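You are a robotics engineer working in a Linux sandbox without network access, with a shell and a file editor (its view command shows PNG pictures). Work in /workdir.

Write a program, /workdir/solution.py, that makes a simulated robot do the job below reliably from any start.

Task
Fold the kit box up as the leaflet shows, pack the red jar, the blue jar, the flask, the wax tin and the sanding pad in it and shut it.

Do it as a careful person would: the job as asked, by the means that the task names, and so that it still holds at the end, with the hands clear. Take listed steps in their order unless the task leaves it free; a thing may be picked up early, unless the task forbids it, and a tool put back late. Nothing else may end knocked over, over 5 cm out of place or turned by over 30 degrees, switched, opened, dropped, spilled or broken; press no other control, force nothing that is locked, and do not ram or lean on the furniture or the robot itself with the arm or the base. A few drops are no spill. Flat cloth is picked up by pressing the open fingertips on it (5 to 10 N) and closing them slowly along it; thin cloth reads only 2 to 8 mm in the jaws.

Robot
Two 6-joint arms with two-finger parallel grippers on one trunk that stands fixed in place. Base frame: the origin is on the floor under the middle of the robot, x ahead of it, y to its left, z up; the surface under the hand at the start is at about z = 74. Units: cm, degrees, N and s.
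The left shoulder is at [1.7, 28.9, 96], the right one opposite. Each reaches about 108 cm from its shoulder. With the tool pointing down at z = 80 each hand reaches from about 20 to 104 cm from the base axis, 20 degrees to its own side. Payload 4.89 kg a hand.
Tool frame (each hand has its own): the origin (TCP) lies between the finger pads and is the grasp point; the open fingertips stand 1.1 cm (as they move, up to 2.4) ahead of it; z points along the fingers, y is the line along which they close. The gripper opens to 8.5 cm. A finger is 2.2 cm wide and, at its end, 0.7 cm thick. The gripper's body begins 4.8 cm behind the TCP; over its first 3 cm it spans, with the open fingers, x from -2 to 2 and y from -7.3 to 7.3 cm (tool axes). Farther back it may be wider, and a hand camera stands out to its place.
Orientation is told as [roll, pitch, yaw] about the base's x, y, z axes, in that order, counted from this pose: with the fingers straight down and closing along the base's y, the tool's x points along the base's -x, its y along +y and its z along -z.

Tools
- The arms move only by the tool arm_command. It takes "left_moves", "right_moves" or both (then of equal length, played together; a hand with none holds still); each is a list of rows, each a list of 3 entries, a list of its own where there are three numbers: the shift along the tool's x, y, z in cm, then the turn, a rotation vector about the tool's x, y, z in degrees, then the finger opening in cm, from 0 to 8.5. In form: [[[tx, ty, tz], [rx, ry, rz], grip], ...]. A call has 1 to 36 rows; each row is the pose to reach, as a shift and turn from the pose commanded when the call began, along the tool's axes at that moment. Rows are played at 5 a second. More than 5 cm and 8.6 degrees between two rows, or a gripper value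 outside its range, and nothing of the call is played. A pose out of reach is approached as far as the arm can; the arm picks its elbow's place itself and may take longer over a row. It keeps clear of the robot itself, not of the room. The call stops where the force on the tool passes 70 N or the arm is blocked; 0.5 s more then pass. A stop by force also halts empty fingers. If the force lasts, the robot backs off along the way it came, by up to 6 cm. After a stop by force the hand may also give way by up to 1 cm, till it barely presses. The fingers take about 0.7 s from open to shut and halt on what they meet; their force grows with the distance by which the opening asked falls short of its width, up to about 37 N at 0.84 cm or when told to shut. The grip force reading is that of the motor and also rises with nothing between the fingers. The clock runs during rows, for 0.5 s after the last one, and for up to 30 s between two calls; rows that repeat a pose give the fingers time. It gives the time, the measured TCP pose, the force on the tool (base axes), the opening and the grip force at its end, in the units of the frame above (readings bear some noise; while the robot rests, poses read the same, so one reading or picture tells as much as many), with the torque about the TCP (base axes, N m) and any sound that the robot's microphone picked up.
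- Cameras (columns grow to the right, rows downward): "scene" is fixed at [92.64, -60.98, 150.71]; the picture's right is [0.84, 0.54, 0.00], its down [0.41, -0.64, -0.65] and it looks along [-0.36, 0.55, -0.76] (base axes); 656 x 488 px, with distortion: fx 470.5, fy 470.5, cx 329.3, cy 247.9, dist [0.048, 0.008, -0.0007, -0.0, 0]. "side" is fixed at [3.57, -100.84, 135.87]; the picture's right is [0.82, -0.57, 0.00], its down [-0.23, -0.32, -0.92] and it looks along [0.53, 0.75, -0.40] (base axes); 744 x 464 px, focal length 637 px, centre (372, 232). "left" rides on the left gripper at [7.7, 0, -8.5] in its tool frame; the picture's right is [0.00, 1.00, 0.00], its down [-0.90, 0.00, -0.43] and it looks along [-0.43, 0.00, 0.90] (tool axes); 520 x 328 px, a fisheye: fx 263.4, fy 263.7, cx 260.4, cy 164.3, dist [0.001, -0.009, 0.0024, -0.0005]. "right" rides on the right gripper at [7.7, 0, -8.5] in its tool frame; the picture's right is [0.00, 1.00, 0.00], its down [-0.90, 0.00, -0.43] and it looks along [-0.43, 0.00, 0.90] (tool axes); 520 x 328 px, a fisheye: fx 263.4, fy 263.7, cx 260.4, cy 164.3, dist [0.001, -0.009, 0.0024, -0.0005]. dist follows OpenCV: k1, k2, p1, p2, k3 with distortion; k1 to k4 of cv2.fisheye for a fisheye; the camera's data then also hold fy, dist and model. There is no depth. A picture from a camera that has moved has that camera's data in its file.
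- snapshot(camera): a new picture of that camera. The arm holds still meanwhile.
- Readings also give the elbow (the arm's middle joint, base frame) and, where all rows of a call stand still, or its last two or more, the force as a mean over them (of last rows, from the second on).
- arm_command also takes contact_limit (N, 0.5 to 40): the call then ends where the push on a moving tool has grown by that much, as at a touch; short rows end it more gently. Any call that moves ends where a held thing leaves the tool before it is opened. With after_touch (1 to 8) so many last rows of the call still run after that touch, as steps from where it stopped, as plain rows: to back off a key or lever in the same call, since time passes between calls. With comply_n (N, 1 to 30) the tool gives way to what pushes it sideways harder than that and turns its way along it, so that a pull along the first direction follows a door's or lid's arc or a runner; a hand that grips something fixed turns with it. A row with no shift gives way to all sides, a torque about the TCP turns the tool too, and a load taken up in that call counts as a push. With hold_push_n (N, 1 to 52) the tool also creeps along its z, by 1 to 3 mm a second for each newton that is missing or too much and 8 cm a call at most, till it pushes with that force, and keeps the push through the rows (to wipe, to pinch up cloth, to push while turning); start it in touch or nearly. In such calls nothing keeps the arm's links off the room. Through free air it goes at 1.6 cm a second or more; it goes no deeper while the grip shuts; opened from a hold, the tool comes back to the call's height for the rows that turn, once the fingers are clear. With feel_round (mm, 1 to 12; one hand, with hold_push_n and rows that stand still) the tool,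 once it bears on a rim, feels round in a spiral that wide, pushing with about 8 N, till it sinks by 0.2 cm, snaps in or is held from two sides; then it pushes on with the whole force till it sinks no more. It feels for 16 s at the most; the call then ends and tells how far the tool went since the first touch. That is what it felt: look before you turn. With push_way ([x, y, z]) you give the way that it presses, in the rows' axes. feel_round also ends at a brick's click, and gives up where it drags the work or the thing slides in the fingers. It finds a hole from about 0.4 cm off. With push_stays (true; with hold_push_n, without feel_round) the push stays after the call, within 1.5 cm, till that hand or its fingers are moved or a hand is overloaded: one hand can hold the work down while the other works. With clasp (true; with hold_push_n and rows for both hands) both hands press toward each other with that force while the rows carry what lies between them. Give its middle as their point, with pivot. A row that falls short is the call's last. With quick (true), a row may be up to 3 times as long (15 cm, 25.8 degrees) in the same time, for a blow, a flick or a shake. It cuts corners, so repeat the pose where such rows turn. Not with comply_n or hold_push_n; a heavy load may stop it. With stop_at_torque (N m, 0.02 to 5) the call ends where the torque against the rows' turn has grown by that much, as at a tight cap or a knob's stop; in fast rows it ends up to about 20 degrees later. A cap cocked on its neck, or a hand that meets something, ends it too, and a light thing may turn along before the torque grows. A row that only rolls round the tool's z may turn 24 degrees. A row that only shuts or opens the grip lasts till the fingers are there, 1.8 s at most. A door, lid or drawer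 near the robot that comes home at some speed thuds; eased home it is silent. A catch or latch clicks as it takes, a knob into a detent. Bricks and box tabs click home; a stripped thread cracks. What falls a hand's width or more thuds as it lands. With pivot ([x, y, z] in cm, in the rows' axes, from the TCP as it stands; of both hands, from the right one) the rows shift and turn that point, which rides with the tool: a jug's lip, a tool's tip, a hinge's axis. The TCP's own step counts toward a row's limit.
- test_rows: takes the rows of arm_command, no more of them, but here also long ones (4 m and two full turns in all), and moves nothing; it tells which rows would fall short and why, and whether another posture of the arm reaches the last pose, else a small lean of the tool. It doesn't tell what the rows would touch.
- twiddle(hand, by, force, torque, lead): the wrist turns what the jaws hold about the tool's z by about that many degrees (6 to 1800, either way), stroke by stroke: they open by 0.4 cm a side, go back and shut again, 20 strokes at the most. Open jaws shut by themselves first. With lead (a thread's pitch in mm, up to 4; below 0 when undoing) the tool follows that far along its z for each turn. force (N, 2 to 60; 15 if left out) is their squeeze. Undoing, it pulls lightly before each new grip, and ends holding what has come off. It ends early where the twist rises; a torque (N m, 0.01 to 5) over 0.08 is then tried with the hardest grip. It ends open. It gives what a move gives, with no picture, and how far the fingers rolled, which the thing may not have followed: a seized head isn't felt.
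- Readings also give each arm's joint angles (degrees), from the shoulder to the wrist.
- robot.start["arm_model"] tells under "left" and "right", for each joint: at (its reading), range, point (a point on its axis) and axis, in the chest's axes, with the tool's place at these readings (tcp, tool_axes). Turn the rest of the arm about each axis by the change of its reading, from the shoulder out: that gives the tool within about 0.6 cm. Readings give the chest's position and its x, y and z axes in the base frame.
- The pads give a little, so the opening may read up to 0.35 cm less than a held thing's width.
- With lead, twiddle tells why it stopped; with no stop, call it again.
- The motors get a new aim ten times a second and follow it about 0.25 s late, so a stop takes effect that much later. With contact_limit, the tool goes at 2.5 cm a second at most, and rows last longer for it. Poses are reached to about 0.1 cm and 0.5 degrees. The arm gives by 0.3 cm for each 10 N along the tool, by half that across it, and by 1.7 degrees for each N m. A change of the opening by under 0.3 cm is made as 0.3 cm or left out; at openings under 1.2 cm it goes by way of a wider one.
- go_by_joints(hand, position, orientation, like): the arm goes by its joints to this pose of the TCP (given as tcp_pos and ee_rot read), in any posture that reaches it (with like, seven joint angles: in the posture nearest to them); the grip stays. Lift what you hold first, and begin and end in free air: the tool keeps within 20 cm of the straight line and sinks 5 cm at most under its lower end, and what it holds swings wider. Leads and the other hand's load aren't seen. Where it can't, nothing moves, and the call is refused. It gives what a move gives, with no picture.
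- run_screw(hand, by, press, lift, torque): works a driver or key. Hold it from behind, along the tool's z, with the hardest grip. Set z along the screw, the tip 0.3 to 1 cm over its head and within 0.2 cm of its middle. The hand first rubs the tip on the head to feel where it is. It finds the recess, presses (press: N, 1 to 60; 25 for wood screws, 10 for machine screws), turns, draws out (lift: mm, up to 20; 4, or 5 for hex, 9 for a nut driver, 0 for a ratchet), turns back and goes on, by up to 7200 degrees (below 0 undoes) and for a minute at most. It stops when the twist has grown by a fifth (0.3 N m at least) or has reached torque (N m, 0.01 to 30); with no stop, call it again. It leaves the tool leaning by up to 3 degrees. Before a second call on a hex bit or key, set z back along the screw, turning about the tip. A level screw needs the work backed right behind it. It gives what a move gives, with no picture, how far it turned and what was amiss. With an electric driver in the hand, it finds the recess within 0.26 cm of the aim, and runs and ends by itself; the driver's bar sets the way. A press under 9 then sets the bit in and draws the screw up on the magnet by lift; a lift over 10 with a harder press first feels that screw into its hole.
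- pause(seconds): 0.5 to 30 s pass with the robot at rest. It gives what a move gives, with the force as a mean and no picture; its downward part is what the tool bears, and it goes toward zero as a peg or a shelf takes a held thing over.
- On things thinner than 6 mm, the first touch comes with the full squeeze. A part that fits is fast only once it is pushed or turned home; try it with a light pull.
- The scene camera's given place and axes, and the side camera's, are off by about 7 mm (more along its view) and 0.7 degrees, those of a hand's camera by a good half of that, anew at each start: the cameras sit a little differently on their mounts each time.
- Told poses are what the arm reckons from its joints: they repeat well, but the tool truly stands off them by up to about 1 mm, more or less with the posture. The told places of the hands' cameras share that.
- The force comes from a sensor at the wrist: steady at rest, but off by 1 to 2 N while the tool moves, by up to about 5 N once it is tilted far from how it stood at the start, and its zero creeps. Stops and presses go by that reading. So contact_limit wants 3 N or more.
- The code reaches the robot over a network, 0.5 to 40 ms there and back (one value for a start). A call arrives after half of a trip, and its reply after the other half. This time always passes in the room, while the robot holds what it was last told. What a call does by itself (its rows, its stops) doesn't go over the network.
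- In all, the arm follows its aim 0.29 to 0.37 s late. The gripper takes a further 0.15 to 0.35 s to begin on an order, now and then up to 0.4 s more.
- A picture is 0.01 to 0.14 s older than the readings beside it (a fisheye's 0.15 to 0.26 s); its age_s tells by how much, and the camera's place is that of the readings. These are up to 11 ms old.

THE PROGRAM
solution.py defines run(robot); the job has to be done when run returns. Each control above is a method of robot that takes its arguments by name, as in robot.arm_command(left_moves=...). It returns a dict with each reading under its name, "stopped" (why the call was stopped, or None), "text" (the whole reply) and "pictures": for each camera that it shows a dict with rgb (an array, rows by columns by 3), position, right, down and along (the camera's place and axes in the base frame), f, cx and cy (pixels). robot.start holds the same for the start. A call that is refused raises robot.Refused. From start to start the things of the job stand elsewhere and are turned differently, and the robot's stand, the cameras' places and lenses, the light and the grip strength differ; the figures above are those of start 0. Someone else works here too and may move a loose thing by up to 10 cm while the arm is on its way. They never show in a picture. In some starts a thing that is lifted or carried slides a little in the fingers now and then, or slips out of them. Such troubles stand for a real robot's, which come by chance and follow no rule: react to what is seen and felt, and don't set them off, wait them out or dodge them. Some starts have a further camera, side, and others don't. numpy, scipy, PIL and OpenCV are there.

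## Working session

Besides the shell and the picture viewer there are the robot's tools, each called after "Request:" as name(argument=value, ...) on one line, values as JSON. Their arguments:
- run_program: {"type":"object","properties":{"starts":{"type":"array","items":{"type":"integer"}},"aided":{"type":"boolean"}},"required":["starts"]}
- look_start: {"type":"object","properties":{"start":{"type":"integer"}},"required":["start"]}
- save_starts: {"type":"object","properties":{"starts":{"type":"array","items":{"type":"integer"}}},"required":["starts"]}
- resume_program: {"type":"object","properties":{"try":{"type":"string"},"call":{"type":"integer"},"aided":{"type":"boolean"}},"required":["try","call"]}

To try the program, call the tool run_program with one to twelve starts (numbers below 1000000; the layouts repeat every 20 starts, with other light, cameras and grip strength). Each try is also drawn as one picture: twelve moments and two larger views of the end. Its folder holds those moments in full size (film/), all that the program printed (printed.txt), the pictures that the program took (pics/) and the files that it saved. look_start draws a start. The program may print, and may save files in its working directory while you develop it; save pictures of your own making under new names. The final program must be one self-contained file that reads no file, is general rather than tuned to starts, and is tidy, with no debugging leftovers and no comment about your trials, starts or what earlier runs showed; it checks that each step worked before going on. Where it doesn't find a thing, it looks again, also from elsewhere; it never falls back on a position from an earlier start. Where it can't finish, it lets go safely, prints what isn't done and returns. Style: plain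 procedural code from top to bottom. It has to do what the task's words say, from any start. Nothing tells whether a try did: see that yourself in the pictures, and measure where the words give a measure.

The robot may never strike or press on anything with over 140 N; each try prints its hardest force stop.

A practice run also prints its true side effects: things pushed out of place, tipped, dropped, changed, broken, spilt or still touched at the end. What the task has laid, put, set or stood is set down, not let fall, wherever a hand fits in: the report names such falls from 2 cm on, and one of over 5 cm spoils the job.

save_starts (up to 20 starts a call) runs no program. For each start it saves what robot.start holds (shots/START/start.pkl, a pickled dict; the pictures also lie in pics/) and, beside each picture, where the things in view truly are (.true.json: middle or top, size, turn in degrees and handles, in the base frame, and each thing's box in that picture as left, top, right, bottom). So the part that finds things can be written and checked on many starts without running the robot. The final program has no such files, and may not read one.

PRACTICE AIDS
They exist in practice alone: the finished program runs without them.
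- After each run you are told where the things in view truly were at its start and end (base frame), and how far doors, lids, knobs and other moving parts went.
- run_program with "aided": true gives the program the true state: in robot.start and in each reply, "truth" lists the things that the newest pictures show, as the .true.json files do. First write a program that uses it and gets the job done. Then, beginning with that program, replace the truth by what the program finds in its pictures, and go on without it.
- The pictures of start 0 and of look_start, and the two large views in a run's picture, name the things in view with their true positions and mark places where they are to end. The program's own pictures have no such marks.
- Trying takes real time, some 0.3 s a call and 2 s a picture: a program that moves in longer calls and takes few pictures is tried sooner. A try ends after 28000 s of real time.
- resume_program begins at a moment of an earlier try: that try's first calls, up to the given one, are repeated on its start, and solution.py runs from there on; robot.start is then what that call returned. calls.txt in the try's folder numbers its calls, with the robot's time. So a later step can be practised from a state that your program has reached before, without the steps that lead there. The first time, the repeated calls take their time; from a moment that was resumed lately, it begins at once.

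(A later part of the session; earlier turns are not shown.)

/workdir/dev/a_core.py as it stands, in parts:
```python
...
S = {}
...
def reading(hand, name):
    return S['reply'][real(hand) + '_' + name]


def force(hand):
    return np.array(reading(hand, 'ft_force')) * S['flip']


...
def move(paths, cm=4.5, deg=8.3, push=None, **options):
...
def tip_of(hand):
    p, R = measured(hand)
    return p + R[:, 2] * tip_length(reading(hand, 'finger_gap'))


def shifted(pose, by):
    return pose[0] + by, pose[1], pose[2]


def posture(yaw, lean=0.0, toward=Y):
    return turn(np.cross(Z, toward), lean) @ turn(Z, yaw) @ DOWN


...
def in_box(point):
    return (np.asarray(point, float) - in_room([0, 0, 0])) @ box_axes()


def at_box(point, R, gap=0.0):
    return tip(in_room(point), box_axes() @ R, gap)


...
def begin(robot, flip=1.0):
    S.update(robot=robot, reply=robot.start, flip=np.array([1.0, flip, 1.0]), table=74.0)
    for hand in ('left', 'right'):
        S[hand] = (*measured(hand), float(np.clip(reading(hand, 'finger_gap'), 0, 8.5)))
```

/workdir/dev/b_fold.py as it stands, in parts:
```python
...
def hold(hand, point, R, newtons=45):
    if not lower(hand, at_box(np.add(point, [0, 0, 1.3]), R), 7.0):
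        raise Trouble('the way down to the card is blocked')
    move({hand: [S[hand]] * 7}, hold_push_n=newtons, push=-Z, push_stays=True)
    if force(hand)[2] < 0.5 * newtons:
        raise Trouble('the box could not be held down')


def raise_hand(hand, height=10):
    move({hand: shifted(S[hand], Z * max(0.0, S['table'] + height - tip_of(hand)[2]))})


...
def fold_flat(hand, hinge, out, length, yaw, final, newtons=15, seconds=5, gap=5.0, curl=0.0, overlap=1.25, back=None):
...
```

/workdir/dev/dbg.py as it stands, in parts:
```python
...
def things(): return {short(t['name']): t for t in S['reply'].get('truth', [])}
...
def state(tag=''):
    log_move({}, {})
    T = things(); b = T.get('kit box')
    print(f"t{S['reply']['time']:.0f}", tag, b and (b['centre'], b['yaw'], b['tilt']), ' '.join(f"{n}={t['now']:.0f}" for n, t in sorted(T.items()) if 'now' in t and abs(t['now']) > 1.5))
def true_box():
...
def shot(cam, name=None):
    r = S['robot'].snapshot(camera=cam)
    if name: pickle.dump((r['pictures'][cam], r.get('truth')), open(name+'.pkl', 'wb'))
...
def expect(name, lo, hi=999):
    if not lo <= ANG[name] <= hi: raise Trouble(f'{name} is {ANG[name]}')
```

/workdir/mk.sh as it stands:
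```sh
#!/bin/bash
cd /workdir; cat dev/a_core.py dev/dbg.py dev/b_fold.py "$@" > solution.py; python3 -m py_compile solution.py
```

```bash
cd /workdir && cat dev/b_fold.py dev/e6.py dev/e8.py dev/cam.py
```

```text
HALF = 0.15


def lower(hand, pose, height=6.0):
    """Go above a pose, then down to it, feeling for anything in the way."""
    move({hand: shifted(pose, Z * height)})
    if move({hand: pose}, cm=1.0, contact_limit=12):
        move({hand: shifted(pose, Z * height)})
        return False
    return True


def hold(hand, point, R, newtons=45):
    if not lower(hand, at_box(np.add(point, [0, 0, 1.3]), R), 7.0):
        raise Trouble('the way down to the card is blocked')
    move({hand: [S[hand]] * 7}, hold_push_n=newtons, push=-Z, push_stays=True)
    if force(hand)[2] < 0.5 * newtons:
        raise Trouble('the box could not be held down')


def raise_hand(hand, height=10):
    move({hand: shifted(S[hand], Z * max(0.0, S['table'] + height - tip_of(hand)[2]))})


def edge_point(length, angle, preload=0.0, overlap=1.25):
    out, up = np.array([cos(angle), sin(angle)]), np.array([sin(angle), -cos(angle)])
    if angle > 90:
        return (length - overlap) * out + HALF * up + [0, HALF]
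    inward = np.interp(angle, [20, 50, 80], [preload, 0.7 * preload, 0])
    below = np.interp(angle, [0, 50, 85], [0.1, 0.1, overlap])
    return length * out + HALF * up + [-inward, HALF - below]


def catch_edge(hand, pose, way, length, newtons):
    """Set the finger on the table beside a flat panel and push on its edge; gives the edge's reach and the preload."""
    if not lower(hand, pose(length + 0.9, 0.6), 2.5):
        raise Trouble('no room')
    move({hand: pose(length + 0.8, -0.1)}, cm=0.5)
    zero = force(hand) @ way
    reach = length - newtons / 23
    for attempt in range(5):
        move({hand: pose(reach, -0.1)}, cm=0.5)
        push = zero - force(hand) @ way
        state(f'  catch {reach:.2f} push {push:.1f} {force(hand)}')
        if push > 0.8 * newtons:
            return reach + push / 23, push / 23
        reach -= (newtons - push) / 20
    raise Trouble('the edge of a panel was not felt')


def pad_poses(hinge, out, yaw, gap, lean=6):
    R = posture(yaw, lean, out)
    outward = R[:, 1] * np.sign(R[:, 1] @ out)
    return lambda reach, height: at_box(hinge + out * reach + Z * height - outward * gap / 2, R, gap)


def fold_flat(hand, hinge, out, length, yaw, final, newtons=15, seconds=5, gap=5.0, curl=0.0, overlap=1.25, back=None):
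    pose = pad_poses(hinge, out, yaw, gap)
    move({hand: pose(length + 0.9, 9)})
    edge, preload = catch_edge(hand, pose, box_axes() @ -out, length, newtons)
    pose = pad_poses(hinge + out * (edge - length), out, yaw, gap)
    arc = np.linspace(0, final, int(final * length / 30) + 1)[1:]
    arc = [pose(*edge_point(length - curl * min(a / 25, 1), a, preload, overlap)) for a in arc]
    move({hand: arc})
    rest(seconds)
    state(f'over {final} F {force(hand)}')
    back = [pose(*edge_point(length, a, 0, overlap) + [0.3, 0.2]) for a in np.linspace(final, back or 0.52 * final, 8)[1:]]
    move({hand: back + [shifted(back[-1], Z * 4)]})
    state('  set')


def finger_reach(direction, R):
    d = np.abs(direction @ R)
    return max(1.1 * d[0] + 0.7 * d[1], 0.7 * d[0] + 1.2 * d[1])


def fold_ear(hand, sx, sy, R, final):
    hinge = np.array([9.7 * sx, 7.82 * sy, 2.0])
    out, inward = Y * sy, -X * sx

    def pose(angle, lift=0.0):
        face = out * sin(angle) - inward * cos(angle)
        along = out * cos(angle) + inward * sin(angle)
        return at_box(hinge + along * 3.9 + face * (HALF + finger_reach(face, R)) + Z * lift, R)

    move({hand: pose(-50, 7)})
    if not lower(hand, pose(-50), 4.5):
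        raise Trouble('ear')
    move({hand: [pose(a) for a in np.linspace(-35, final, 17)]})
    rest(4)
    state(f'ear {sx} {sy} over {final} F {force(hand)}')
    move({hand: [pose(a) for a in np.linspace(final, 65, 6)[1:]] + [pose(65, 7)]})
    state('  set')


def tap_side(hand, sx, R):
    def pose(x, z):
        return at_box([sx * (x + finger_reach(X, R)), -3.5, z], R)

    move({hand: pose(12.2, 9)})
    lower(hand, pose(12.2, 3.5), 3)
    move({hand: [pose(9.4, 3.5)] * 8 + [pose(12.2, 3.5), pose(12.2, 9)]}, cm=1.0)
    state(f'tap {sx}')


def front_up(hand):
    hinge = np.array([0, -8.16, 0])
    pose = pad_poses(hinge, -Y, 0, 5.0)
    move({hand: pose(12.2, 9)})
    edge, preload = catch_edge(hand, pose, box_axes() @ Y, 11.35, 11)
    pose = pad_poses(hinge - Y * (edge - 11.35), -Y, 0, 5.0)
    path = []
    for wall, top, inner in ((1, 3, 3), (2, 7, 7), (3, 14, 13), (3, 26, 13), (3, 38, 12)):
        bend = 5.52 * np.array([cos(wall), sin(wall)]) + 0.67 * np.array([cos(wall + top), sin(wall + top)])
        path.append(pose(*bend + edge_point(5.15, wall + top + inner, preload)))
    move({hand: path}, cm=0.5)
    rest(2)
    state(f'top broken F {force(hand)}')
    move({hand: [pose(10.3, 3.2), pose(12.5, 2.5)]}, cm=0.7)
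    state('  set')
    pose = pad_poses(hinge, -Y, 0, 6.5, 40)
    move({hand: [pose(13, 2.0), pose(12.6, 0.62)]}, cm=1.0)
    state(f'spatula F {force(hand)}')
    move({hand: pose(7.2, 0.62)}, cm=0.7)
    state(f'under F {force(hand)}')
    for part in (np.linspace(10, 45, 8), np.linspace(50, 92, 8)):
        move({hand: [pose(*np.interp(a, [5, 25, 55, 92], [7.0, 6.2, 5.2, 4.8]) * np.array([cos(a), sin(a)]) + HALF) for a in part]})
        state(f'lift F {force(hand)}')
    rest(3)
    move({hand: [pose(3.5, 3.4), pose(9, 3.4), pose(14, 6)]}, cm=1.0)
    state('  set')


def roll_point(wall, angle, along):
    """Where a finger meets the inner wall, with the front wall and the roll at these angles."""
    top = min(angle, 90)
    bend = np.array([0, 0.67 * sin(top), 5.52 + 0.67 * cos(top)])
    point = bend + along * np.array([0, sin(angle), cos(angle)]) + HALF * np.array([0, -cos(angle), sin(angle)])
    return turn(X, 90 - wall) @ point + [0, -8.16, HALF]


def roll_pose(wall, angle, along=3.0):
    lean = np.interp(angle, [70, 90, 180], [40, 25, 0])
    R = posture(0, lean, -Y)
    gap = (roll_point(90, max(angle, 70), along)[1] + 8.31) / cos(lean)
    return at_box(roll_point(wall, angle, along) - R[:, 1] * gap / 2, R, gap)


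def roll_front(hand):
    move({hand: shifted(roll_pose(40, 10), box_axes() @ -Y * 4)})
    for wall, a in ((50, 20), (55, 45), (65, 65), (78, 70), (90, 70)):
        move({hand: roll_pose(wall, a)}, cm=0.6)
        state(f'fork {wall} {a} F {force(hand)}')
    shot('scene')
    for a in (80, 90, 105, 120, 135, 150, 165, 180):
        move({hand: roll_pose(90, a)}, cm=0.3, deg=2)
        state(f'roll {a} F {force("right")} gap {reading("right", "finger_gap")} {reading("right", "finger_force")}')
        if np.linalg.norm(force(hand)) > 40: raise Trouble('jam')
    shot('scene')
    move({'right': (*S['right'][:2], 0.0)})
    state(f'squeeze F {force("right")} gap {reading("right", "finger_gap")} {reading("right", "finger_force")}')
    move({'right': (*S['right'][:2], 4.0)})
    state(f'open F {force("right")}')
    shot('scene')


def run(robot):
    begin(robot)
    S['box'] = true_box()
    state('start')
    move({'left': at_box([-10, 14, 14], posture(-90), 5), 'right': at_box([0, -8, 14], posture(0, 28, -Y))})
    hold('right', [0, -3, 0], posture(0, 28, -Y), 50)
    for sx in (-1, 1):
        S['box'] = true_box()
        fold_flat('left', X * 9.65 * sx + Y * 3.5, X * sx, 5.55, -90, 160)
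        expect('Lside' if sx < 0 else 'Rside', 70)
        move({'left': at_box([sx * 10, 9, 10], posture(-90), 5)})
        if sx < 0: move({'left': at_box([10, 9, 10], posture(-90), 5)})
    for sx in (1, -1):
        S['box'] = true_box()
        fold_ear('left', sx, 1, posture(-90), 155)
    state('back ears')
    move({'right': shifted(S['right'], Z * 10)})
    move({'right': at_box([0, -16, 12], posture(0)), 'left': at_box([0, 12, 10], posture(0, 28, Y))})
    S['box'] = true_box()
    move({'left': at_box([0, 4.0, 9], posture(0, 28, Y))})
    hold('left', [0, 4.0, 0], posture(0, 28, Y))
    for sx in (1, -1):
        S['box'] = true_box()
        fold_ear('right', sx, -1, posture(0), 152)
    state('front ears')
    S['box'] = true_box()
    fold_flat('right', -Y * 8.16, -Y, 11.35, 0, 92, newtons=8, seconds=3, curl=0.3, overlap=1.8, back=35)
    expect('front', 15)
    S['box'] = true_box()
    roll_front('right')


def run(robot):
    begin(robot)
    S['box'] = true_box()
    front_up('right')
    expect('front', 35)
    S['box'] = true_box()
    roll_front('right')
import numpy as np, cv2
def project(pic, P):
    d = np.asarray(P, float)-pic['position']
    x, y, z = d@pic['right'], d@pic['down'], d@pic['along']
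    k = pic.get('dist', np.zeros(5))
    if pic.get('model') == 'fisheye':
        r = np.maximum(np.hypot(x, y), 1e-9); t = np.arctan2(r, z); t2 = t*t
        s = t*(1+t2*(k[0]+t2*(k[1]+t2*(k[2]+t2*k[3]))))/r
        u, v = x*s, y*s
    else:
        z = np.maximum(z, 1e-3); a, b = x/z, y/z; r2 = a*a+b*b
        s = 1+r2*(k[0]+r2*(k[1]+r2*k[4]))
        u = a*s+2*k[2]*a*b+k[3]*(r2+2*a*a); v = b*s+k[2]*(r2+2*b*b)+2*k[3]*a*b
    return np.stack([pic['cx']+pic['f']*u, pic['cy']+pic.get('fy', pic['f'])*v], -1)
def plane(pic, o, ex, ey, ur, vr, res):
    u, v = np.meshgrid(np.arange(*ur, res), np.arange(*vr, res))
    P = np.array(o, float)+u[..., None]*np.array(ex, float)+v[..., None]*np.array(ey, float)
    m = project(pic, P).astype(np.float32)
    return cv2.remap(np.ascontiguousarray(pic['rgb'][..., ::-1]), m[..., 0], m[..., 1], cv2.INTER_CUBIC)
def grid(im, ur, vr, res, step=2):
    im = im.copy(); ov = im.copy()
    for a in range(int(np.ceil(ur[0]/step))*step, int(ur[1])+1, step):
        x = int(round((a-ur[0])/res)); cv2.line(ov, (x, 0), (x, im.shape[0]), (0, 200, 255), 1); cv2.putText(im, str(a), (x+2, 12), 0, 0.45, (0, 255, 255), 1); cv2.putText(ov, str(a), (x+2, 12), 0, 0.45, (0, 255, 255), 1)
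    for a in range(int(np.ceil(vr[0]/step))*step, int(vr[1])+1, step):
        y = int(round((a-vr[0])/res)); cv2.line(ov, (0, y), (im.shape[1], y), (0, 200, 255), 1); cv2.putText(im, str(a), (2, y-2), 0, 0.45, (0, 255, 255), 1); cv2.putText(ov, str(a), (2, y-2), 0, 0.45, (0, 255, 255), 1)
    return cv2.addWeighted(im, 0.6, ov, 0.4, 0)
```

```bash
cd /workdir && cat runs/023_start15/printed.txt | tail -50; ls runs/023_start15 runs/023_start15/film runs/023_start15/pics; tail -30 runs/023_start15/calls.txt
```

```text
t165   catch 10.87 push 11.5 [  1.1 -12.6   4.1] ([57.1, 5.5, 74.1], 7.0, 0) Lbe=87 Lside=90 Rbe=87 Rfe=86 Rside=89
t171 top broken F [ 2.1 -6.8  3.8] ([57.1, 5.6, 74.1], 7.0, 0) Lbe=87 Lfe=86 Rbe=87 Rfe=86 Rside=89 front=2 inner=15 top=34
t173   set ([57.1, 5.6, 74.1], 7.0, 0) Lbe=87 Lside=90 Rbe=87 Rfe=86 Rside=89 inner=3 top=15
t175 spatula F [-0.8 -2.3  0.8] ([57.1, 5.6, 74.1], 7.0, 0) Lbe=87 Lside=90 Rbe=87 Rfe=86 Rside=89 inner=3 top=15
t178 under F [-0.1 -7.6  2.1] ([57.1, 5.6, 74.1], 7.0, 0) Lbe=87 Lfe=86 Rbe=87 Rfe=86 Rside=89 front=4 inner=8 top=24
t180 lift F [-0.4 -7.3  0.4] ([57.1, 5.6, 74.1], 7.0, 0) Lbe=87 Lfe=86 Rbe=87 Rfe=86 Rside=89 front=42 inner=4 top=18
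t182 lift F [-1.3 -5.2  2. ] ([57.1, 5.6, 74.1], 7.0, 0) Lbe=87 Lfe=89 Rbe=87 Rfe=89 Rside=88 front=88 inner=4 top=16
t190   set ([57.1, 5.6, 74.1], 7.0, 0) Lbe=87 Lside=89 Rbe=87 Rfe=86 Rside=88 front=42 inner=3 top=14
t194 fork 50 20 F [-0.7 -2.9  1.3] ([57.1, 5.6, 74.1], 7.0, 0) Lbe=87 Lside=88 Rbe=87 Rfe=86 Rside=88 front=56 inner=3 top=14
t196 fork 55 45 F [-0.5 -2.6 -0.6] ([57.1, 5.6, 74.1], 7.0, 0) Lbe=87 Lfe=88 Rbe=87 Rfe=88 Rside=88 front=70 inner=3 top=16
t197 fork 65 65 F [-0.2 -3.6  2.4] ([57.1, 5.6, 74.1], 7.0, 0) Lbe=87 Lfe=89 Rbe=87 Rfe=89 Rside=88 front=86 inner=4 top=18
t199 fork 78 70 F [ 0.3 -5.4  5.1] ([57.1, 5.6, 74.1], 7.0, 0) Lbe=87 Lfe=90 Rbe=87 Rfe=90 Rside=88 front=90 inner=10 top=32
t200 fork 90 70 F [-1.9 -5.8  5.9] ([57.1, 5.6, 74.1], 7.0, 0) Lbe=87 Lfe=90 Rbe=87 Rfe=90 Rside=88 front=90 inner=12 top=50
t202 roll 80 F [-1.6 -4.5  5.5] gap 4.6 1.8 ([57.1, 5.6, 74.1], 7.0, 0) Lbe=87 Lfe=90 Rbe=87 Rfe=90 Rside=88 front=90 inner=12 top=64
t204 roll 90 F [-1.7 -4.7  6.4] gap 4.36 2.5 ([57.1, 5.6, 74.1], 7.0, 0) Lbe=87 Lfe=90 Rbe=87 Rfe=90 Rside=88 front=90 inner=13 top=74
t206 roll 105 F [-1.6 -3.9  9.2] gap 4.2 2.5 ([57.1, 5.6, 74.1], 7.0, 0) Lbe=87 Lfe=90 Rbe=87 Rfe=90 Rside=89 front=90 inner=13 top=90
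t207 roll 120 F [-1.9 -5.1 14.5] gap 3.84 6.0 ([57.1, 5.6, 74.1], 7.0, 0) Lbe=87 Lfe=90 Rbe=87 Rfe=90 Rside=90 front=90 inner=16 top=97
   t210 r tip [ 0.06 -6.76  3.49] err [0.05 0.03 0.17] F [-0.3 -0.9  2.6] g 3.16 stopped in row 3 (right hand): the held thing left the tool; the comma
t210 roll 135 F [-0.3 -0.9  2.6] gap 3.16 1.8 ([57.1, 5.6, 74.1], 7.0, 0) Lbe=87 Lfe=90 Rbe=87 Rfe=90 Rside=90 front=90 inner=31 top=97
   t212 r tip [ 0.07 -7.08  3.05] err [0.06 0.02 0.08] F [-0.6 -1.   2.5] g 2.56 stopped in row 3 (right hand): the held thing left the tool; the comma
t212 roll 150 F [-0.6 -1.   2.5] gap 2.56 1.7 ([57.1, 5.6, 74.1], 7.0, 0) Lbe=87 Lfe=90 Rbe=87 Rfe=90 Rside=90 front=90 inner=49 top=96
t214 roll 165 F [1.1 2.  4. ] gap 1.88 0.0 ([57.1, 5.6, 74.1], 7.0, 0) Lbe=87 Lfe=90 Rbe=87 Rfe=90 Rside=90 front=89 inner=63 top=96
t216 roll 180 F [1.2 8.3 5.1] gap 1.84 32.6 ([57.1, 5.6, 74.1], 7.0, 0) Lbe=87 Lfe=90 Rbe=87 Rfe=90 Rside=90 front=89 inner=64 top=96
t217 squeeze F [1.4 8.  5.5] gap 1.84 32.5 ([57.1, 5.6, 74.1], 7.0, 0) Lbe=87 Lfe=90 Rbe=87 Rfe=90 Rside=90 front=89 inner=65 top=96
   t219 r tip [ 0.05 -7.44  3.17] err [0.01 0.32 0.32] F [1.2 2.  1.4] g 4.04 
t219 open F [1.2 2.  1.4] ([57.1, 5.6, 74.1], 7.0, 0) Lbe=87 Lfe=90 Rbe=87 Rfe=90 Rside=90 front=88 inner=50 top=90
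runs/023_start15:
calls.txt
film
film.png
pics
printed.txt
solution.py

runs/023_start15/film:
00_137s.png
01_146s.png
02_158s.png
03_169s.png
04_178s.png
05_190s.png
06_200s.png
07_200s.png
08_212s.png
09_216s.png
10_219s.png
11_219s.png

runs/023_start15/pics:
115_scene.json
115_scene.png
125_scene.json
125_scene.png
128_scene.json
128_scene.png
69 164.0 s arm_command
70 165.3 s arm_command
71 168.6 s arm_command
72 171.2 s pause
73 173.3 s arm_command
74 175.4 s arm_command
75 177.7 s arm_command
76 180.0 s arm_command
77 182.3 s arm_command
78 185.8 s pause
79 189.9 s arm_command
80 191.4 s arm_command
81 194.2 s arm_command
82 195.7 s arm_command
83 197.4 s arm_command
84 198.9 s arm_command
85 200.2 s arm_command
86 200.2 s snapshot
87 202.4 s arm_command
88 203.9 s arm_command
89 205.8 s arm_command
90 207.2 s arm_command
91 209.7 s arm_command
92 212.2 s arm_command
93 214.3 s arm_command
94 215.6 s arm_command
95 215.7 s snapshot
96 216.6 s arm_command
97 218.7 s arm_command
98 218.7 s snapshot
```

View /workdir/start0/pics/000_scene.png

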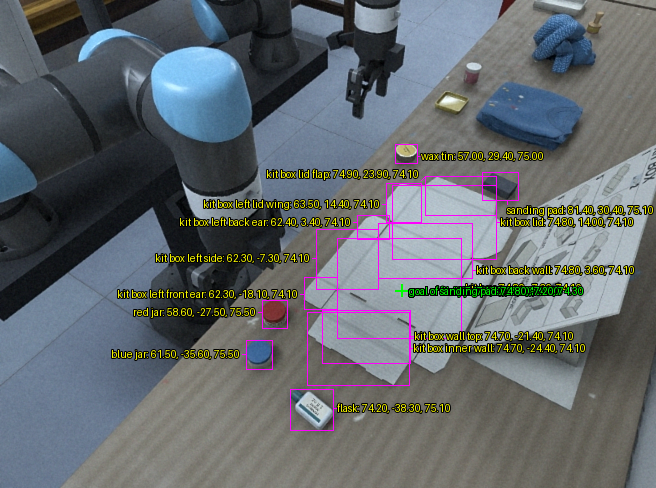

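```bash
cd /workdir && cat > dev/e10.py <<'EOF'


def run(robot):
    begin(robot)
    S['box'] = true_box()
    state('start')
    h = 'right'
    T = things()
    for n in ('front', 'top', 'inner'): print(T[n])
    R = posture(0)
    def pinch(gap, z, yo=-8.31): return at_box([0, yo + gap / 2, z], R, gap)
    move({h: pinch(4.5, 3.2, -8.6)})
    move({h: pinch(4.5, 1.6, -8.6)}, cm=0.5)
    state(f'down F {force(h)}')
    for gap, z in ((3.8, 1.4), (3.2, 1.2), (2.8, 1.1), (2.4, 1.1), (2.0, 1.1), (1.6, 1.1), (1.0, 1.1), (0, 1.1)):
        move({h: [pinch(gap, z) if gap > 0.9 else (*S[h][:2], 0)] * 3})
        state(f'pinch {gap} F {force(h)} gap {reading(h, "finger_gap")} {reading(h, "finger_force")}')
    move({h: (*S[h][:2], 5)})
    state('open')
EOF
./mk.sh dev/e10.py
```

```text
(no output)
```

Request:
resume_program(try="023_start15", call=98, aided=true)

```text
start 15: the program ran to its end; ended at 238 s after 11 calls; force stops 0; side effects: kitbox is still touched; picture: runs/024_start15/film.png
truly, at the start (base frame, cm): kit box middle [56.6, 5.5, 74.1], turned 8.0 degrees; red jar middle [78.9, -11.1, 75.5], turned -65.0 degrees; kit box inside top [56.6, 5.7, 74.3], turned 8.0 degrees; blue jar middle [43.4, -20.9, 75.5], turned 48.0 degrees; flask middle [54.0, -33.6, 75.1], turned -57.0 degrees; wax tin middle [74.2, 36.6, 75.0], turned 115.0 degrees; sanding pad middle [54.6, 47.4, 75.1], turned -166.0 degrees; kit box inner wall middle [59.0, -11.4, 74.1], turned to -0.0 degrees (shut 90.0, open 0.0); kit box wall top middle [58.6, -8.4, 74.1], turned to -0.0 degrees (shut 90.0, open 0.0); kit box lid middle [53.6, 26.6, 74.1], turned to 0.0 degrees (shut 90.0, open 0.0); kit box left front ear middle [45.9, -6.9, 74.1],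 turned to -0.0 degrees (shut 90.0, open 0.0); kit box back wall middle [55.1, 16.3, 74.1], turned to -0.0 degrees (shut 90.0, open 0.0); kit box front wall middle [58.2, -5.3, 74.1], turned to -0.0 degrees (shut 90.0, open 0.0); kit box left lid wing middle [42.3, 25.3, 74.1], turned to 0.0 degrees (shut 90.0, open 0.0); kit box left back ear middle [42.8, 14.4, 74.1], turned to 0.0 degrees (shut 90.0, open 0.0); kit box lid flap middle [52.2, 36.5, 74.1], turned to 0.0 degrees (shut 90.0, open 0.0)
truly, at the end (base frame, cm): kit box middle [57.1, 5.6, 74.1], turned 7.0 degrees; red jar middle [78.9, -11.1, 75.5], turned -65.0 degrees; kit box inside top [57.1, 5.7, 74.3], turned 7.0 degrees; blue jar middle [43.4, -20.9, 75.5], turned 48.0 degrees; flask middle [54.0, -33.6, 75.1], turned -57.0 degrees; wax tin middle [74.2, 36.6, 75.0], turned 115.0 degrees; sanding pad middle [54.6, 47.4, 75.1], turned -166.0 degrees; kit box inner wall middle [58.0, -1.8, 77.1], turned to 102.1 degrees (shut 90.0, open 0.0); kit box front wall middle [58.0, -2.5, 76.9], turned to 89.6 degrees (shut 90.0, open 0.0); kit box wall top middle [58.0, -2.2, 79.7], turned to 76.9 degrees (shut 90.0, open 0.0); kit box back wall middle [55.8, 16.4, 74.1], turned to 0.0 degrees (shut 90.0, open 0.0); kit box left front ear middle [51.3, -3.0, 76.9], turned to 89.6 degrees (shut 90.0, open 0.0); kit box right front ear middle [64.7, -1.4, 76.9], turned to 89.6 degrees (shut 90.0, open 0.0); kit box right back ear middle [62.9, 14.3, 76.9], turned to 86.8 degrees (shut 90.0, open 0.0); kit box left back ear middle [49.5, 12.7, 76.9], turned to 87.1 degrees (shut 90.0, open 0.0); kit box right side middle [66.7, 6.7, 76.9], turned to 89.2 degrees (shut 90.0, open 0.0)
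truly, parts that move: kit box inner wall turns from 90 (shut) to 0 (open) degrees: -0 at the start, -0 to 109.5 on the way, 102.1 at the end; kit box wall top turns from 90 (shut) to 0 (open) degrees: -0 at the start, -0 to 97.3 on the way, 76.9 at the end; kit box lid turns from 90 (shut) to 0 (open) degrees: 0 at the start, 0 to 0 on the way, -0 at the end; kit box left front ear turns from 90 (shut) to 0 (open) degrees: -0 at the start, -0 to 90.1 on the way, 89.6 at the end; kit box back wall turns from 90 (shut) to 0 (open) degrees: -0 at the start, -0 to -0 on the way, 0 at the end; kit box front wall turns from 90 (shut) to 0 (open) degrees: -0 at the start, -0 to 90.5 on the way, 89.6 at the end; kit box left lid wing turns from 90 (shut) to 0 (open) degrees: 0 at the start, 0 to 0 on the way, 0 at the end; kit box left back ear turns from 90 (shut) to 0 (open) degrees: 0 at the start, 0 to 87.1 on the way, 87.1 at the end
   > taken
t219 start ([57.1, 5.6, 74.1], 7.0, 0) Lbe=87 Lfe=90 Rbe=87 Rfe=90 Rside=90 front=88 inner=50 top=90
{'name': 'kit box front wall', 'centre': [58.1, -2.6, 76.9], 'moves': 'turns', 'axis': [-0.99, -0.12, 0.0], 'pivot': [58.0, -2.5, 74.1], 'now': 87.9, 'shut_open': [90.0, 0.0]}
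{'name': 'kit box wall top', 'centre': [58.0, -2.4, 79.7], 'moves': 'turns', 'axis': [-0.99, -0.12, 0.0], 'pivot': [58.1, -2.7, 79.6], 'now': 89.7, 'shut_open': [90.0, 0.0]}
{'name': 'kit box inner wall', 'centre': [57.8, -0.2, 77.7], 'handles': [[57.6, 1.1, 76.3]], 'moves': 'turns', 'axis': [-0.99, -0.12, 0.0], 'pivot': [58.0, -2.1, 79.7], 'now': 49.9, 'shut_open': [90.0, 0.0]}
   t220 r tip [-0.05 -6.75  2.9 ] err [-0.   -0.35 -0.3 ] F [0.2 0.6 2.1] g 4.56 
t222 down F [0.6 0.5 1.3] ([57.1, 5.6, 74.1], 7.0, 0) Lbe=87 Lfe=90 Rbe=87 Rfe=90 Rside=90 front=88 inner=52 top=87
t223 pinch 3.8 F [ 0.2 -1.8  1.2] gap 3.96 6.3 ([57.1, 5.6, 74.1], 7.0, 0) Lbe=87 Lfe=90 Rbe=87 Rfe=90 Rside=90 front=88 inner=61 top=84
t224 pinch 3.2 F [ 0.1 -4.2  0.6] gap 3.04 4.4 ([57.1, 5.6, 74.1], 7.0, 0) Lbe=87 Lfe=90 Rbe=87 Rfe=90 Rside=89 front=90 inner=66 top=89
   t226 r tip [ 0.01 -6.97  1.1 ] err [ 0.02 -0.05 -0.  ] F [-1.4 -1.9 -0.4] g 2.81 stopped in row 3 (right hand): the held thing left the tool; the comma
t226 pinch 2.8 F [-1.4 -1.9 -0.4] gap 2.81 3.6 ([57.1, 5.6, 74.1], 7.0, 0) Lbe=87 Lfe=90 Rbe=87 Rfe=90 Rside=89 front=90 inner=66 top=92
t228 pinch 2.4 F [ 2.3 -2.5  3.1] gap 2.44 4.7 ([57.1, 5.6, 74.1], 7.0, 0) Lbe=87 Lfe=90 Rbe=87 Rfe=90 Rside=89 front=89 inner=70 top=92
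t230 pinch 2.0 F [ 2.2 -0.8  1.8] gap 2.2 8.8 ([57.1, 5.6, 74.1], 7.0, 0) Lbe=87 Lfe=90 Rbe=87 Rfe=90 Rside=89 front=89 inner=79 top=86
t232 pinch 1.6 F [1.  2.4 1.7] gap 1.88 15.7 ([57.1, 5.6, 74.1], 7.0, 0) Lbe=87 Lfe=90 Rbe=87 Rfe=90 Rside=89 front=89 inner=89 top=79
t234 pinch 1.0 F [ 0.6 -0.2  4.1] gap 1.08 6.6 ([57.1, 5.6, 74.1], 7.0, 0) Lbe=87 Lfe=90 Rbe=87 Rfe=90 Rside=89 front=90 inner=108 top=70
t235 pinch 0 F [ 2.  -0.7  3.8] gap 0.92 31.0 ([57.1, 5.6, 74.1], 7.0, 0) Lbe=87 Lfe=90 Rbe=87 Rfe=90 Rside=89 front=90 inner=110 top=71
t238 open ([57.1, 5.6, 74.1], 7.0, 0) Lbe=87 Lfe=90 Rbe=87 Rfe=90 Rside=89 front=90 inner=102 top=77
```

```bash
cd /workdir && cat runs/024_start15/calls.txt | tail -3; cat > dev/e10.py <<'EOF'


def run(robot):
    begin(robot)
    S['box'] = true_box()
    state('start')
    h = 'right'
    R = posture(0)
    raise_hand(h, 9)
    move({h: at_box([0, -7.6, 9], R, 0)})
    move({h: at_box([0, -7.6, 6.5], R, 0)})
    for n in (8, 16, 28, 40):
        move({h: [S[h]] * 7}, hold_push_n=n, push=-Z)
        state(f'press {n} F {force(h)} tip {in_box(tip_of(h))}')
    print(S['reply']['text'], S['reply'].keys())
    move({h: at_box([0, -7.6, 9], R, 0)})
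    state('up')
    move({h: at_box([0, -3, 9], posture(0, 30, -Y), 8.5)})
    shot('right')
    shot('scene')
    T = things()
    for n in ('front', 'top', 'inner'): print(T.get(n))
EOF
./mk.sh dev/e10.py
```

```text
107 233.5 s arm_command
108 235.2 s arm_command
109 238.2 s arm_command
```

Request:
resume_program(try="024_start15", call=109, aided=true)

```text
start 15: the program ran to its end; ended at 253 s after 11 calls; force stops 0; side effects: kitbox is still touched; picture: runs/025_start15/film.png
truly, at the start (base frame, cm): kit box middle [56.6, 5.5, 74.1], turned 8.0 degrees; red jar middle [78.9, -11.1, 75.5], turned -65.0 degrees; kit box inside top [56.6, 5.7, 74.3], turned 8.0 degrees; blue jar middle [43.4, -20.9, 75.5], turned 48.0 degrees; flask middle [54.0, -33.6, 75.1], turned -57.0 degrees; wax tin middle [74.2, 36.6, 75.0], turned 115.0 degrees; sanding pad middle [54.6, 47.4, 75.1], turned -166.0 degrees; kit box inner wall middle [59.0, -11.4, 74.1], turned to -0.0 degrees (shut 90.0, open 0.0); kit box wall top middle [58.6, -8.4, 74.1], turned to -0.0 degrees (shut 90.0, open 0.0); kit box lid middle [53.6, 26.6, 74.1], turned to 0.0 degrees (shut 90.0, open 0.0); kit box left front ear middle [45.9, -6.9, 74.1], turned to -0.0 degrees (shut 90.0, open 0.0); kit box back wall middle [55.1, 16.3, 74.1], turned to -0.0 degrees (shut 90.0, open 0.0); kit box front wall middle [58.2, -5.3, 74.1], turned to -0.0 degrees (shut 90.0, open 0.0); kit box left lid wing middle [42.3, 25.3, 74.1], turned to 0.0 degrees (shut 90.0, open 0.0); kit box left back ear middle [42.8, 14.4, 74.1], turned to 0.0 degrees (shut 90.0, open 0.0); kit box lid flap middle [52.2, 36.5, 74.1], turned to 0.0 degrees (shut 90.0, open 0.0)
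truly, at the end (base frame, cm): kit box middle [57.1, 5.6, 74.1], turned 7.0 degrees; red jar middle [78.9, -11.1, 75.5], turned -65.0 degrees; kit box inside top [57.1, 5.7, 74.3], turned 7.0 degrees; blue jar middle [43.4, -20.9, 75.5], turned 48.0 degrees; flask middle [54.0, -33.6, 75.1], turned -57.0 degrees; wax tin middle [74.2, 36.6, 75.0], turned 115.0 degrees; sanding pad middle [54.6, 47.4, 75.1], turned -166.0 degrees; kit box wall top middle [58.0, -2.2, 79.6], turned to 94.1 degrees (shut 90.0, open 0.0); kit box back wall middle [55.8, 16.4, 74.1], turned to 0.0 degrees (shut 90.0, open 0.0); kit box right back ear middle [62.8, 14.3, 76.9], turned to 86.8 degrees (shut 90.0, open 0.0); kit box left back ear middle [49.5, 12.7, 76.9], turned to 87.1 degrees (shut 90.0, open 0.0); kit box inner wall middle [58.0, -1.8, 76.9], turned to 85.1 degrees (shut 90.0, open 0.0); kit box front wall middle [58.1, -2.5, 76.9], turned to 89.5 degrees (shut 90.0, open 0.0); kit box left front ear middle [51.3, -3.0, 76.9], turned to 89.6 degrees (shut 90.0, open 0.0); kit box right side middle [66.7, 6.7, 76.9], turned to 89.7 degrees (shut 90.0, open 0.0); kit box left side middle [47.5, 4.4, 76.9], turned to 89.9 degrees (shut 90.0, open 0.0)
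truly, parts that move: kit box inner wall turns from 90 (shut) to 0 (open) degrees: -0 at the start, -0 to 109.5 on the way, 85.1 at the end; kit box wall top turns from 90 (shut) to 0 (open) degrees: -0 at the start, -0 to 94.1 on the way, 94.1 at the end; kit box lid turns from 90 (shut) to 0 (open) degrees: 0 at the start, 0 to 0 on the way, 0 at the end; kit box left front ear turns from 90 (shut) to 0 (open) degrees: -0 at the start, -0 to 90 on the way, 89.6 at the end; kit box back wall turns from 90 (shut) to 0 (open) degrees: -0 at the start, -0 to -0 on the way, 0 at the end; kit box front wall turns from 90 (shut) to 0 (open) degrees: -0 at the start, -0 to 90.5 on the way, 89.5 at the end; kit box left lid wing turns from 90 (shut) to 0 (open) degrees: 0 at the start, 0 to 0 on the way, 0 at the end; kit box left back ear turns from 90 (shut) to 0 (open) degrees: 0 at the start, 0 to 87.1 on the way, 87.1 at the end
0.01 -7.57  5.79] ([57.1, 5.6, 74.1], 7.0, 0) Lbe=87 Lfe=90 Lside=90 Rbe=87 Rside=89 front=90 inner=95 top=84
t248 press 28 F [-5.2 -0.1 27.3] tip [ 0.03 -7.44  5.7 ] ([57.1, 5.6, 74.1], 7.0, 0) Lbe=87 Lfe=90 Lside=90 Rbe=87 Rside=90 front=90 inner=87 top=92
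t250 press 40 F [-8.6 -2.8 41.4] tip [ 0.03 -7.44  5.67] ([57.1, 5.6, 74.1], 7.0, 0) Lbe=87 Lfe=90 Lside=90 Rbe=87 Rside=90 front=90 inner=85 top=94
time: 250.2
left_tcp_pos: [56.56, 10.66, 76.38]
left_ee_rot: [-29.4, -0.8, 6.9]
left_ft_force: [1.4, 0.7, 44.1]
left_mean force: [1.63, 0.62, 43.55]
left_still pressing with: 45
left_moment: [-0.48, 0.27, -0.11]
left_finger_gap: 0.0
left_finger_force: 35.1
left_joint angles: [7.1, 34.2, 0.0, 119.7, 162.4, 61.8, 15.9]
left_elbow: [29.71, 38.38, 131.1]
right_tcp_pos: [58.02, -1.77, 82.07]
right_ee_rot: [-0.2, 0.0, 7.1]
right_ft_force: [-8.6, -2.8, 41.4]
right_mean force: [-8.29, -1.68, 38.33]
right_moment: [-0.22, 0.35, -0.02]
right_finger_gap: 0.0
right_finger_force: 34.5
right_joint angles: [26.0, 34.6, 0.0, 94.5, 129.1, 90.2, 18.8]
right_elbow: [27.39, -30.8, 130.99]
right joints allow a turn about the tool's z of: [150.0, -190.0]
chest position: [-0.16, -0.03, 96.01]
chest axes: [[1.0, 0.0, 0.0018], [0.0, 1.0, 0.0002], [-0.0018, -0.0002, 1.0]] dict_keys(['stopped', 'text', 'time', 'left_tcp_pos', 'left_ee_rot', 'left_ft_force', 'left_mean force', 'left_still pressing with', 'left_moment', 'left_finger_gap', 'left_finger_force', 'left_joint angles', 'left_elbow', 'right_tcp_pos', 'right_ee_rot', 'right_ft_force', 'right_mean force', 'right_moment', 'right_finger_gap', 'right_finger_force', 'right_joint angles', 'right_elbow', "right joints allow a turn about the tool's z of", 'chest position', 'chest axes', 'truth', 'pictures'])
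   t251 r tip [-0.3  -7.78  8.4 ] err [-0.27 -0.23 -0.6 ] F [0.2 0.5 0.6] g 0.0 
t251 up ([57.1, 5.6, 74.1], 7.0, 0) Lbe=87 Lfe=90 Lside=90 Rbe=87 Rside=90 front=90 inner=85 top=94
{'name': 'kit box front wall', 'centre': [58.1, -2.5, 76.9], 'moves': 'turns', 'axis': [-0.99, -0.12, 0.0], 'pivot': [58.1, -2.5, 74.1], 'now': 89.5, 'shut_open': [90.0, 0.0]}
{'name': 'kit box wall top', 'centre': [58.0, -2.2, 79.6], 'moves': 'turns', 'axis': [-0.99, -0.12, 0.0], 'pivot': [58.1, -2.6, 79.6], 'now': 94.1, 'shut_open': [90.0, 0.0]}
{'name': 'kit box inner wall', 'centre': [58.0, -1.8, 76.9], 'handles': [[58.0, -1.8, 75.0]], 'moves': 'turns', 'axis': [-0.99, -0.12, 0.0], 'pivot': [58.0, -1.9, 79.6], 'now': 85.1, 'shut_open': [90.0, 0.0]}
```

```bash
cd /workdir && head -12 runs/025_start15/printed.txt; grep -i -n "click\|sound\|heard" -r runs/*/printed.txt | head; ls runs/025_start15/pics; python3 -c "
import cv2,glob
a=[cv2.imread(f) for f in sorted(glob.glob('runs/025_start15/pics/*.png'))]
a=[cv2.resize(x,None,fx=1.5,fy=1.5,interpolation=cv2.INTER_CUBIC) for x in a]
import numpy as np
W=max(x.shape[1] for x in a)
cv2.imwrite('/tmp/a.png',np.vstack([np.pad(x,((0,0),(0,W-x.shape[1]),(0,0))) for x in a]))"
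```

```text
t238 start ([57.1, 5.6, 74.1], 7.0, 0) Lbe=87 Lfe=90 Lside=90 Rbe=87 Rside=89 front=90 inner=102 top=77
   > heard: click, click
   > heard: click, click
t244 press 8 F [ 0.9 -0.9  8.5] tip [ 0.01 -7.58  5.84] ([57.1, 5.6, 74.1], 7.0, 0) Lbe=87 Lfe=90 Lside=90 Rbe=87 Rside=89 front=90 inner=99 top=80
t246 press 16 F [-1.9  0.  15.2] tip [ 0.01 -7.57  5.79] ([57.1, 5.6, 74.1], 7.0, 0) Lbe=87 Lfe=90 Lside=90 Rbe=87 Rside=89 front=90 inner=95 top=84
t248 press 28 F [-5.2 -0.1 27.3] tip [ 0.03 -7.44  5.7 ] ([57.1, 5.6, 74.1], 7.0, 0) Lbe=87 Lfe=90 Lside=90 Rbe=87 Rside=90 front=90 inner=87 top=92
t250 press 40 F [-8.6 -2.8 41.4] tip [ 0.03 -7.44  5.67] ([57.1, 5.6, 74.1], 7.0, 0) Lbe=87 Lfe=90 Lside=90 Rbe=87 Rside=90 front=90 inner=85 top=94
time: 250.2
left_tcp_pos: [56.56, 10.66, 76.38]
left_ee_rot: [-29.4, -0.8, 6.9]
left_ft_force: [1.4, 0.7, 44.1]
left_mean force: [1.63, 0.62, 43.55]
runs/025_start15/printed.txt:2:   > heard: click, click
runs/025_start15/printed.txt:3:   > heard: click, click
155_right.json
155_right.png
156_scene.json
156_scene.png
```

View /tmp/a.png

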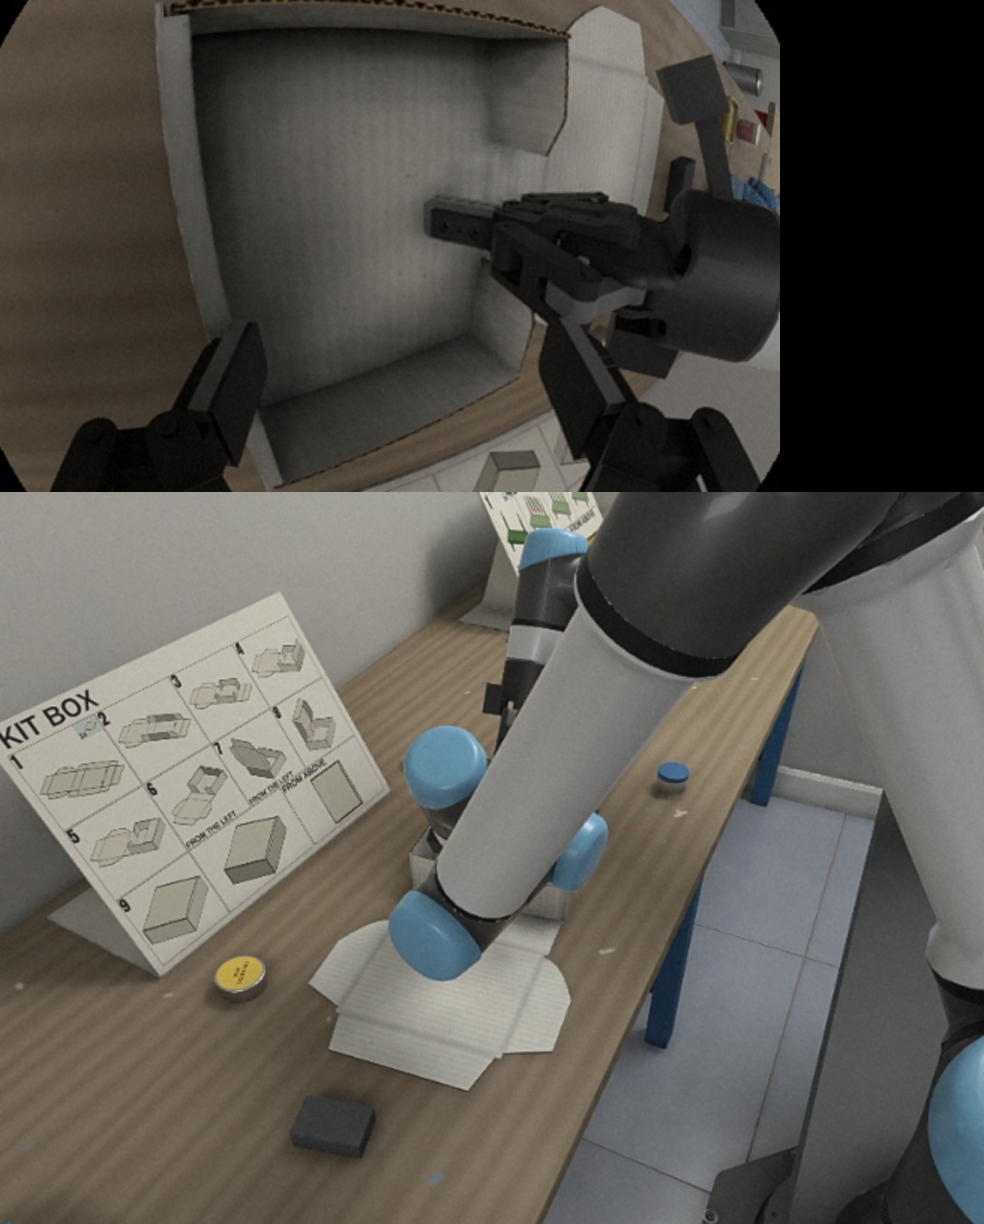

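```bash
cd /workdir && tail -3 runs/025_start15/calls.txt
cat > dev/e11.py <<'EOF'


def run(robot):
    begin(robot)
    S['box'] = true_box()
    state('start')
    move({'left': shifted(S['left'], Z * 10)})
    move({'left': at_box([0, 34, 10], posture(0), 5), 'right': at_box([0, 0, 12], posture(90, 15, -Y))})
    S['box'] = true_box()
    hold('right', [0, 15.5, 0], posture(90, 15, -Y), 45)
    S['box'] = true_box()
    fold_flat('left', Y * 28.96, Y, 4.6, 0, 168, gap=4.0)
    expect('flap', 60)
    move({'left': at_box([0, 28, 10], posture(-90), 5)})
    for sx in (-1, 1):
        S['box'] = true_box()
        move({'left': at_box([sx * 10, 28, 10], posture(-90), 5)})
        fold_flat('left', X * 9.22 * sx + Y * 23, X * sx, 4.25, -90, 168)
        expect('Lw' if sx < 0 else 'Rw', 60)
        move({'left': at_box([sx * 10, 28, 10], posture(-90), 5)})
EOF
./mk.sh dev/e11.py
```

```text
118 252.8 s arm_command
119 252.8 s snapshot
120 252.9 s snapshot
```

Request:
resume_program(try="025_start15", call=118, aided=true)

```text
start 15: the program ran to its end; ended at 338 s after 34 calls; force stops 0; side effects: kitbox lid is still touched; picture: runs/026_start15/film.png
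truly, at the start (base frame, cm): kit box middle [56.6, 5.5, 74.1], turned 8.0 degrees; red jar middle [78.9, -11.1, 75.5], turned -65.0 degrees; kit box inside top [56.6, 5.7, 74.3], turned 8.0 degrees; blue jar middle [43.4, -20.9, 75.5], turned 48.0 degrees; flask middle [54.0, -33.6, 75.1], turned -57.0 degrees; wax tin middle [74.2, 36.6, 75.0], turned 115.0 degrees; sanding pad middle [54.6, 47.4, 75.1], turned -166.0 degrees; kit box inner wall middle [59.0, -11.4, 74.1], turned to -0.0 degrees (shut 90.0, open 0.0); kit box wall top middle [58.6, -8.4, 74.1], turned to -0.0 degrees (shut 90.0, open 0.0); kit box lid middle [53.6, 26.6, 74.1], turned to 0.0 degrees (shut 90.0, open 0.0); kit box left front ear middle [45.9, -6.9, 74.1], turned to -0.0 degrees (shut 90.0, open 0.0); kit box back wall middle [55.1, 16.3, 74.1], turned to -0.0 degrees (shut 90.0, open 0.0); kit box front wall middle [58.2, -5.3, 74.1], turned to -0.0 degrees (shut 90.0, open 0.0); kit box left lid wing middle [42.3, 25.3, 74.1], turned to 0.0 degrees (shut 90.0, open 0.0); kit box left back ear middle [42.8, 14.4, 74.1], turned to 0.0 degrees (shut 90.0, open 0.0); kit box lid flap middle [52.2, 36.5, 74.1], turned to 0.0 degrees (shut 90.0, open 0.0)
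truly, at the end (base frame, cm): kit box middle [57.2, 5.7, 74.2], turned 7.0 degrees; red jar middle [78.9, -11.1, 75.5], turned -65.0 degrees; kit box inside top [57.2, 5.9, 74.3], turned 7.0 degrees; blue jar middle [43.4, -20.9, 75.5], turned 48.0 degrees; flask middle [54.0, -33.6, 75.1], turned -57.0 degrees; wax tin middle [74.2, 36.6, 75.0], turned 115.0 degrees; sanding pad middle [54.6, 47.4, 75.1], turned -166.0 degrees; kit box back wall middle [56.0, 16.6, 74.1], turned to -0.1 degrees (shut 90.0, open 0.0); kit box lid middle [54.7, 26.9, 74.1], turned to 0.1 degrees (shut 90.0, open 0.0); kit box left back ear middle [49.6, 12.8, 76.9], turned to 87.1 degrees (shut 90.0, open 0.0); kit box right back ear middle [63.0, 14.4, 76.9], turned to 86.8 degrees (shut 90.0, open 0.0); kit box left lid wing middle [45.8, 26.2, 76.3], turned to 95.7 degrees (shut 90.0, open 0.0); kit box right lid wing middle [63.7, 28.3, 76.3], turned to 95.0 degrees (shut 90.0, open 0.0); kit box lid flap middle [53.9, 34.2, 76.4], turned to 97.5 degrees (shut 90.0, open 0.0); kit box left side middle [47.6, 4.6, 76.9], turned to 89.9 degrees (shut 90.0, open 0.0); kit box right side middle [66.8, 6.9, 76.9], turned to 89.7 degrees (shut 90.0, open 0.0)
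truly, parts that move: kit box inner wall turns from 90 (shut) to 0 (open) degrees: -0 at the start, -0 to 102.2 on the way, 85.1 at the end; kit box wall top turns from 90 (shut) to 0 (open) degrees: -0 at the start, -0 to 94.1 on the way, 94.1 at the end; kit box lid turns from 90 (shut) to 0 (open) degrees: 0 at the start, 0 to 0.1 on the way, 0.1 at the end; kit box left front ear turns from 90 (shut) to 0 (open) degrees: -0 at the start, -0 to 90 on the way, 89.6 at the end; kit box back wall turns from 90 (shut) to 0 (open) degrees: -0 at the start, -0.1 to -0 on the way, -0.1 at the end; kit box front wall turns from 90 (shut) to 0 (open) degrees: -0 at the start, -0 to 90.5 on the way, 89.5 at the end; kit box left lid wing turns from 90 (shut) to 0 (open) degrees: 0 at the start, 0 to 163.6 on the way, 95.7 at the end; kit box left back ear turns from 90 (shut) to 0 (open) degrees: 0 at the start, 0 to 87.1 on the way, 87.1 at the end
t253 start ([57.1, 5.6, 74.1], 7.0, 0) Lbe=87 Lfe=90 Lside=90 Rbe=87 Rside=90 front=90 inner=85 top=94
   t254 l tip [-0.16  3.73  8.34] err [-0.22 -0.26 -1.91] F [ 1.9  0.  -1.1] g 0.0 
t273   catch 3.95 push 17.2 [-1.7 16.8  2. ] ([57.0, 5.6, 74.2], 7.0, 0) Lbe=87 Lside=90 Rbe=87 Rside=90
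   !! hands 0.4 apart at t273 row 24/25
t284 over 168 F [ 0.7 -0.5  3.4] ([57.0, 5.6, 74.2], 7.0, 0) Lbe=87 Lside=90 Rbe=87 Rside=90 flap=166
   !! hands 0.8 apart at t284 row 0/8
t287   set ([57.0, 5.6, 74.2], 7.0, 0) Lbe=87 Lside=90 Rbe=87 Rside=90 flap=98
t298   catch 3.60 push 14.4 [-15.1  -0.9   8.2] ([57.1, 5.7, 74.2], 7.0, 0) Lbe=87 Lside=90 Rbe=87 Rside=90 flap=98
   !! hands 0.9 apart at t298 row 22/23
t309 over 168 F [-1.  -0.8  4.3] ([57.2, 5.7, 74.2], 6.0, 0) Lbe=87 Lside=90 Lw=164 Rbe=87 Rside=90 flap=98
t312   set ([57.2, 5.7, 74.2], 6.0, 0) Lbe=87 Lside=90 Lw=96 Rbe=87 Rside=90 flap=98
t323   catch 3.60 push 21.0 [20.   3.9 -0.1] ([57.2, 5.7, 74.2], 7.0, 0) Lbe=87 Lside=90 Lw=96 Rbe=87 Rside=90 Rw=2 flap=98
t334 over 168 F [0.2 0.2 4.3] ([57.2, 5.7, 74.2], 7.0, 0) Lbe=87 Lside=90 Lw=96 Rbe=87 Rside=90 Rw=163 flap=98
t336   set ([57.2, 5.7, 74.2], 7.0, 0) Lbe=87 Lside=90 Lw=96 Rbe=87 Rside=90 Rw=95 flap=98
```

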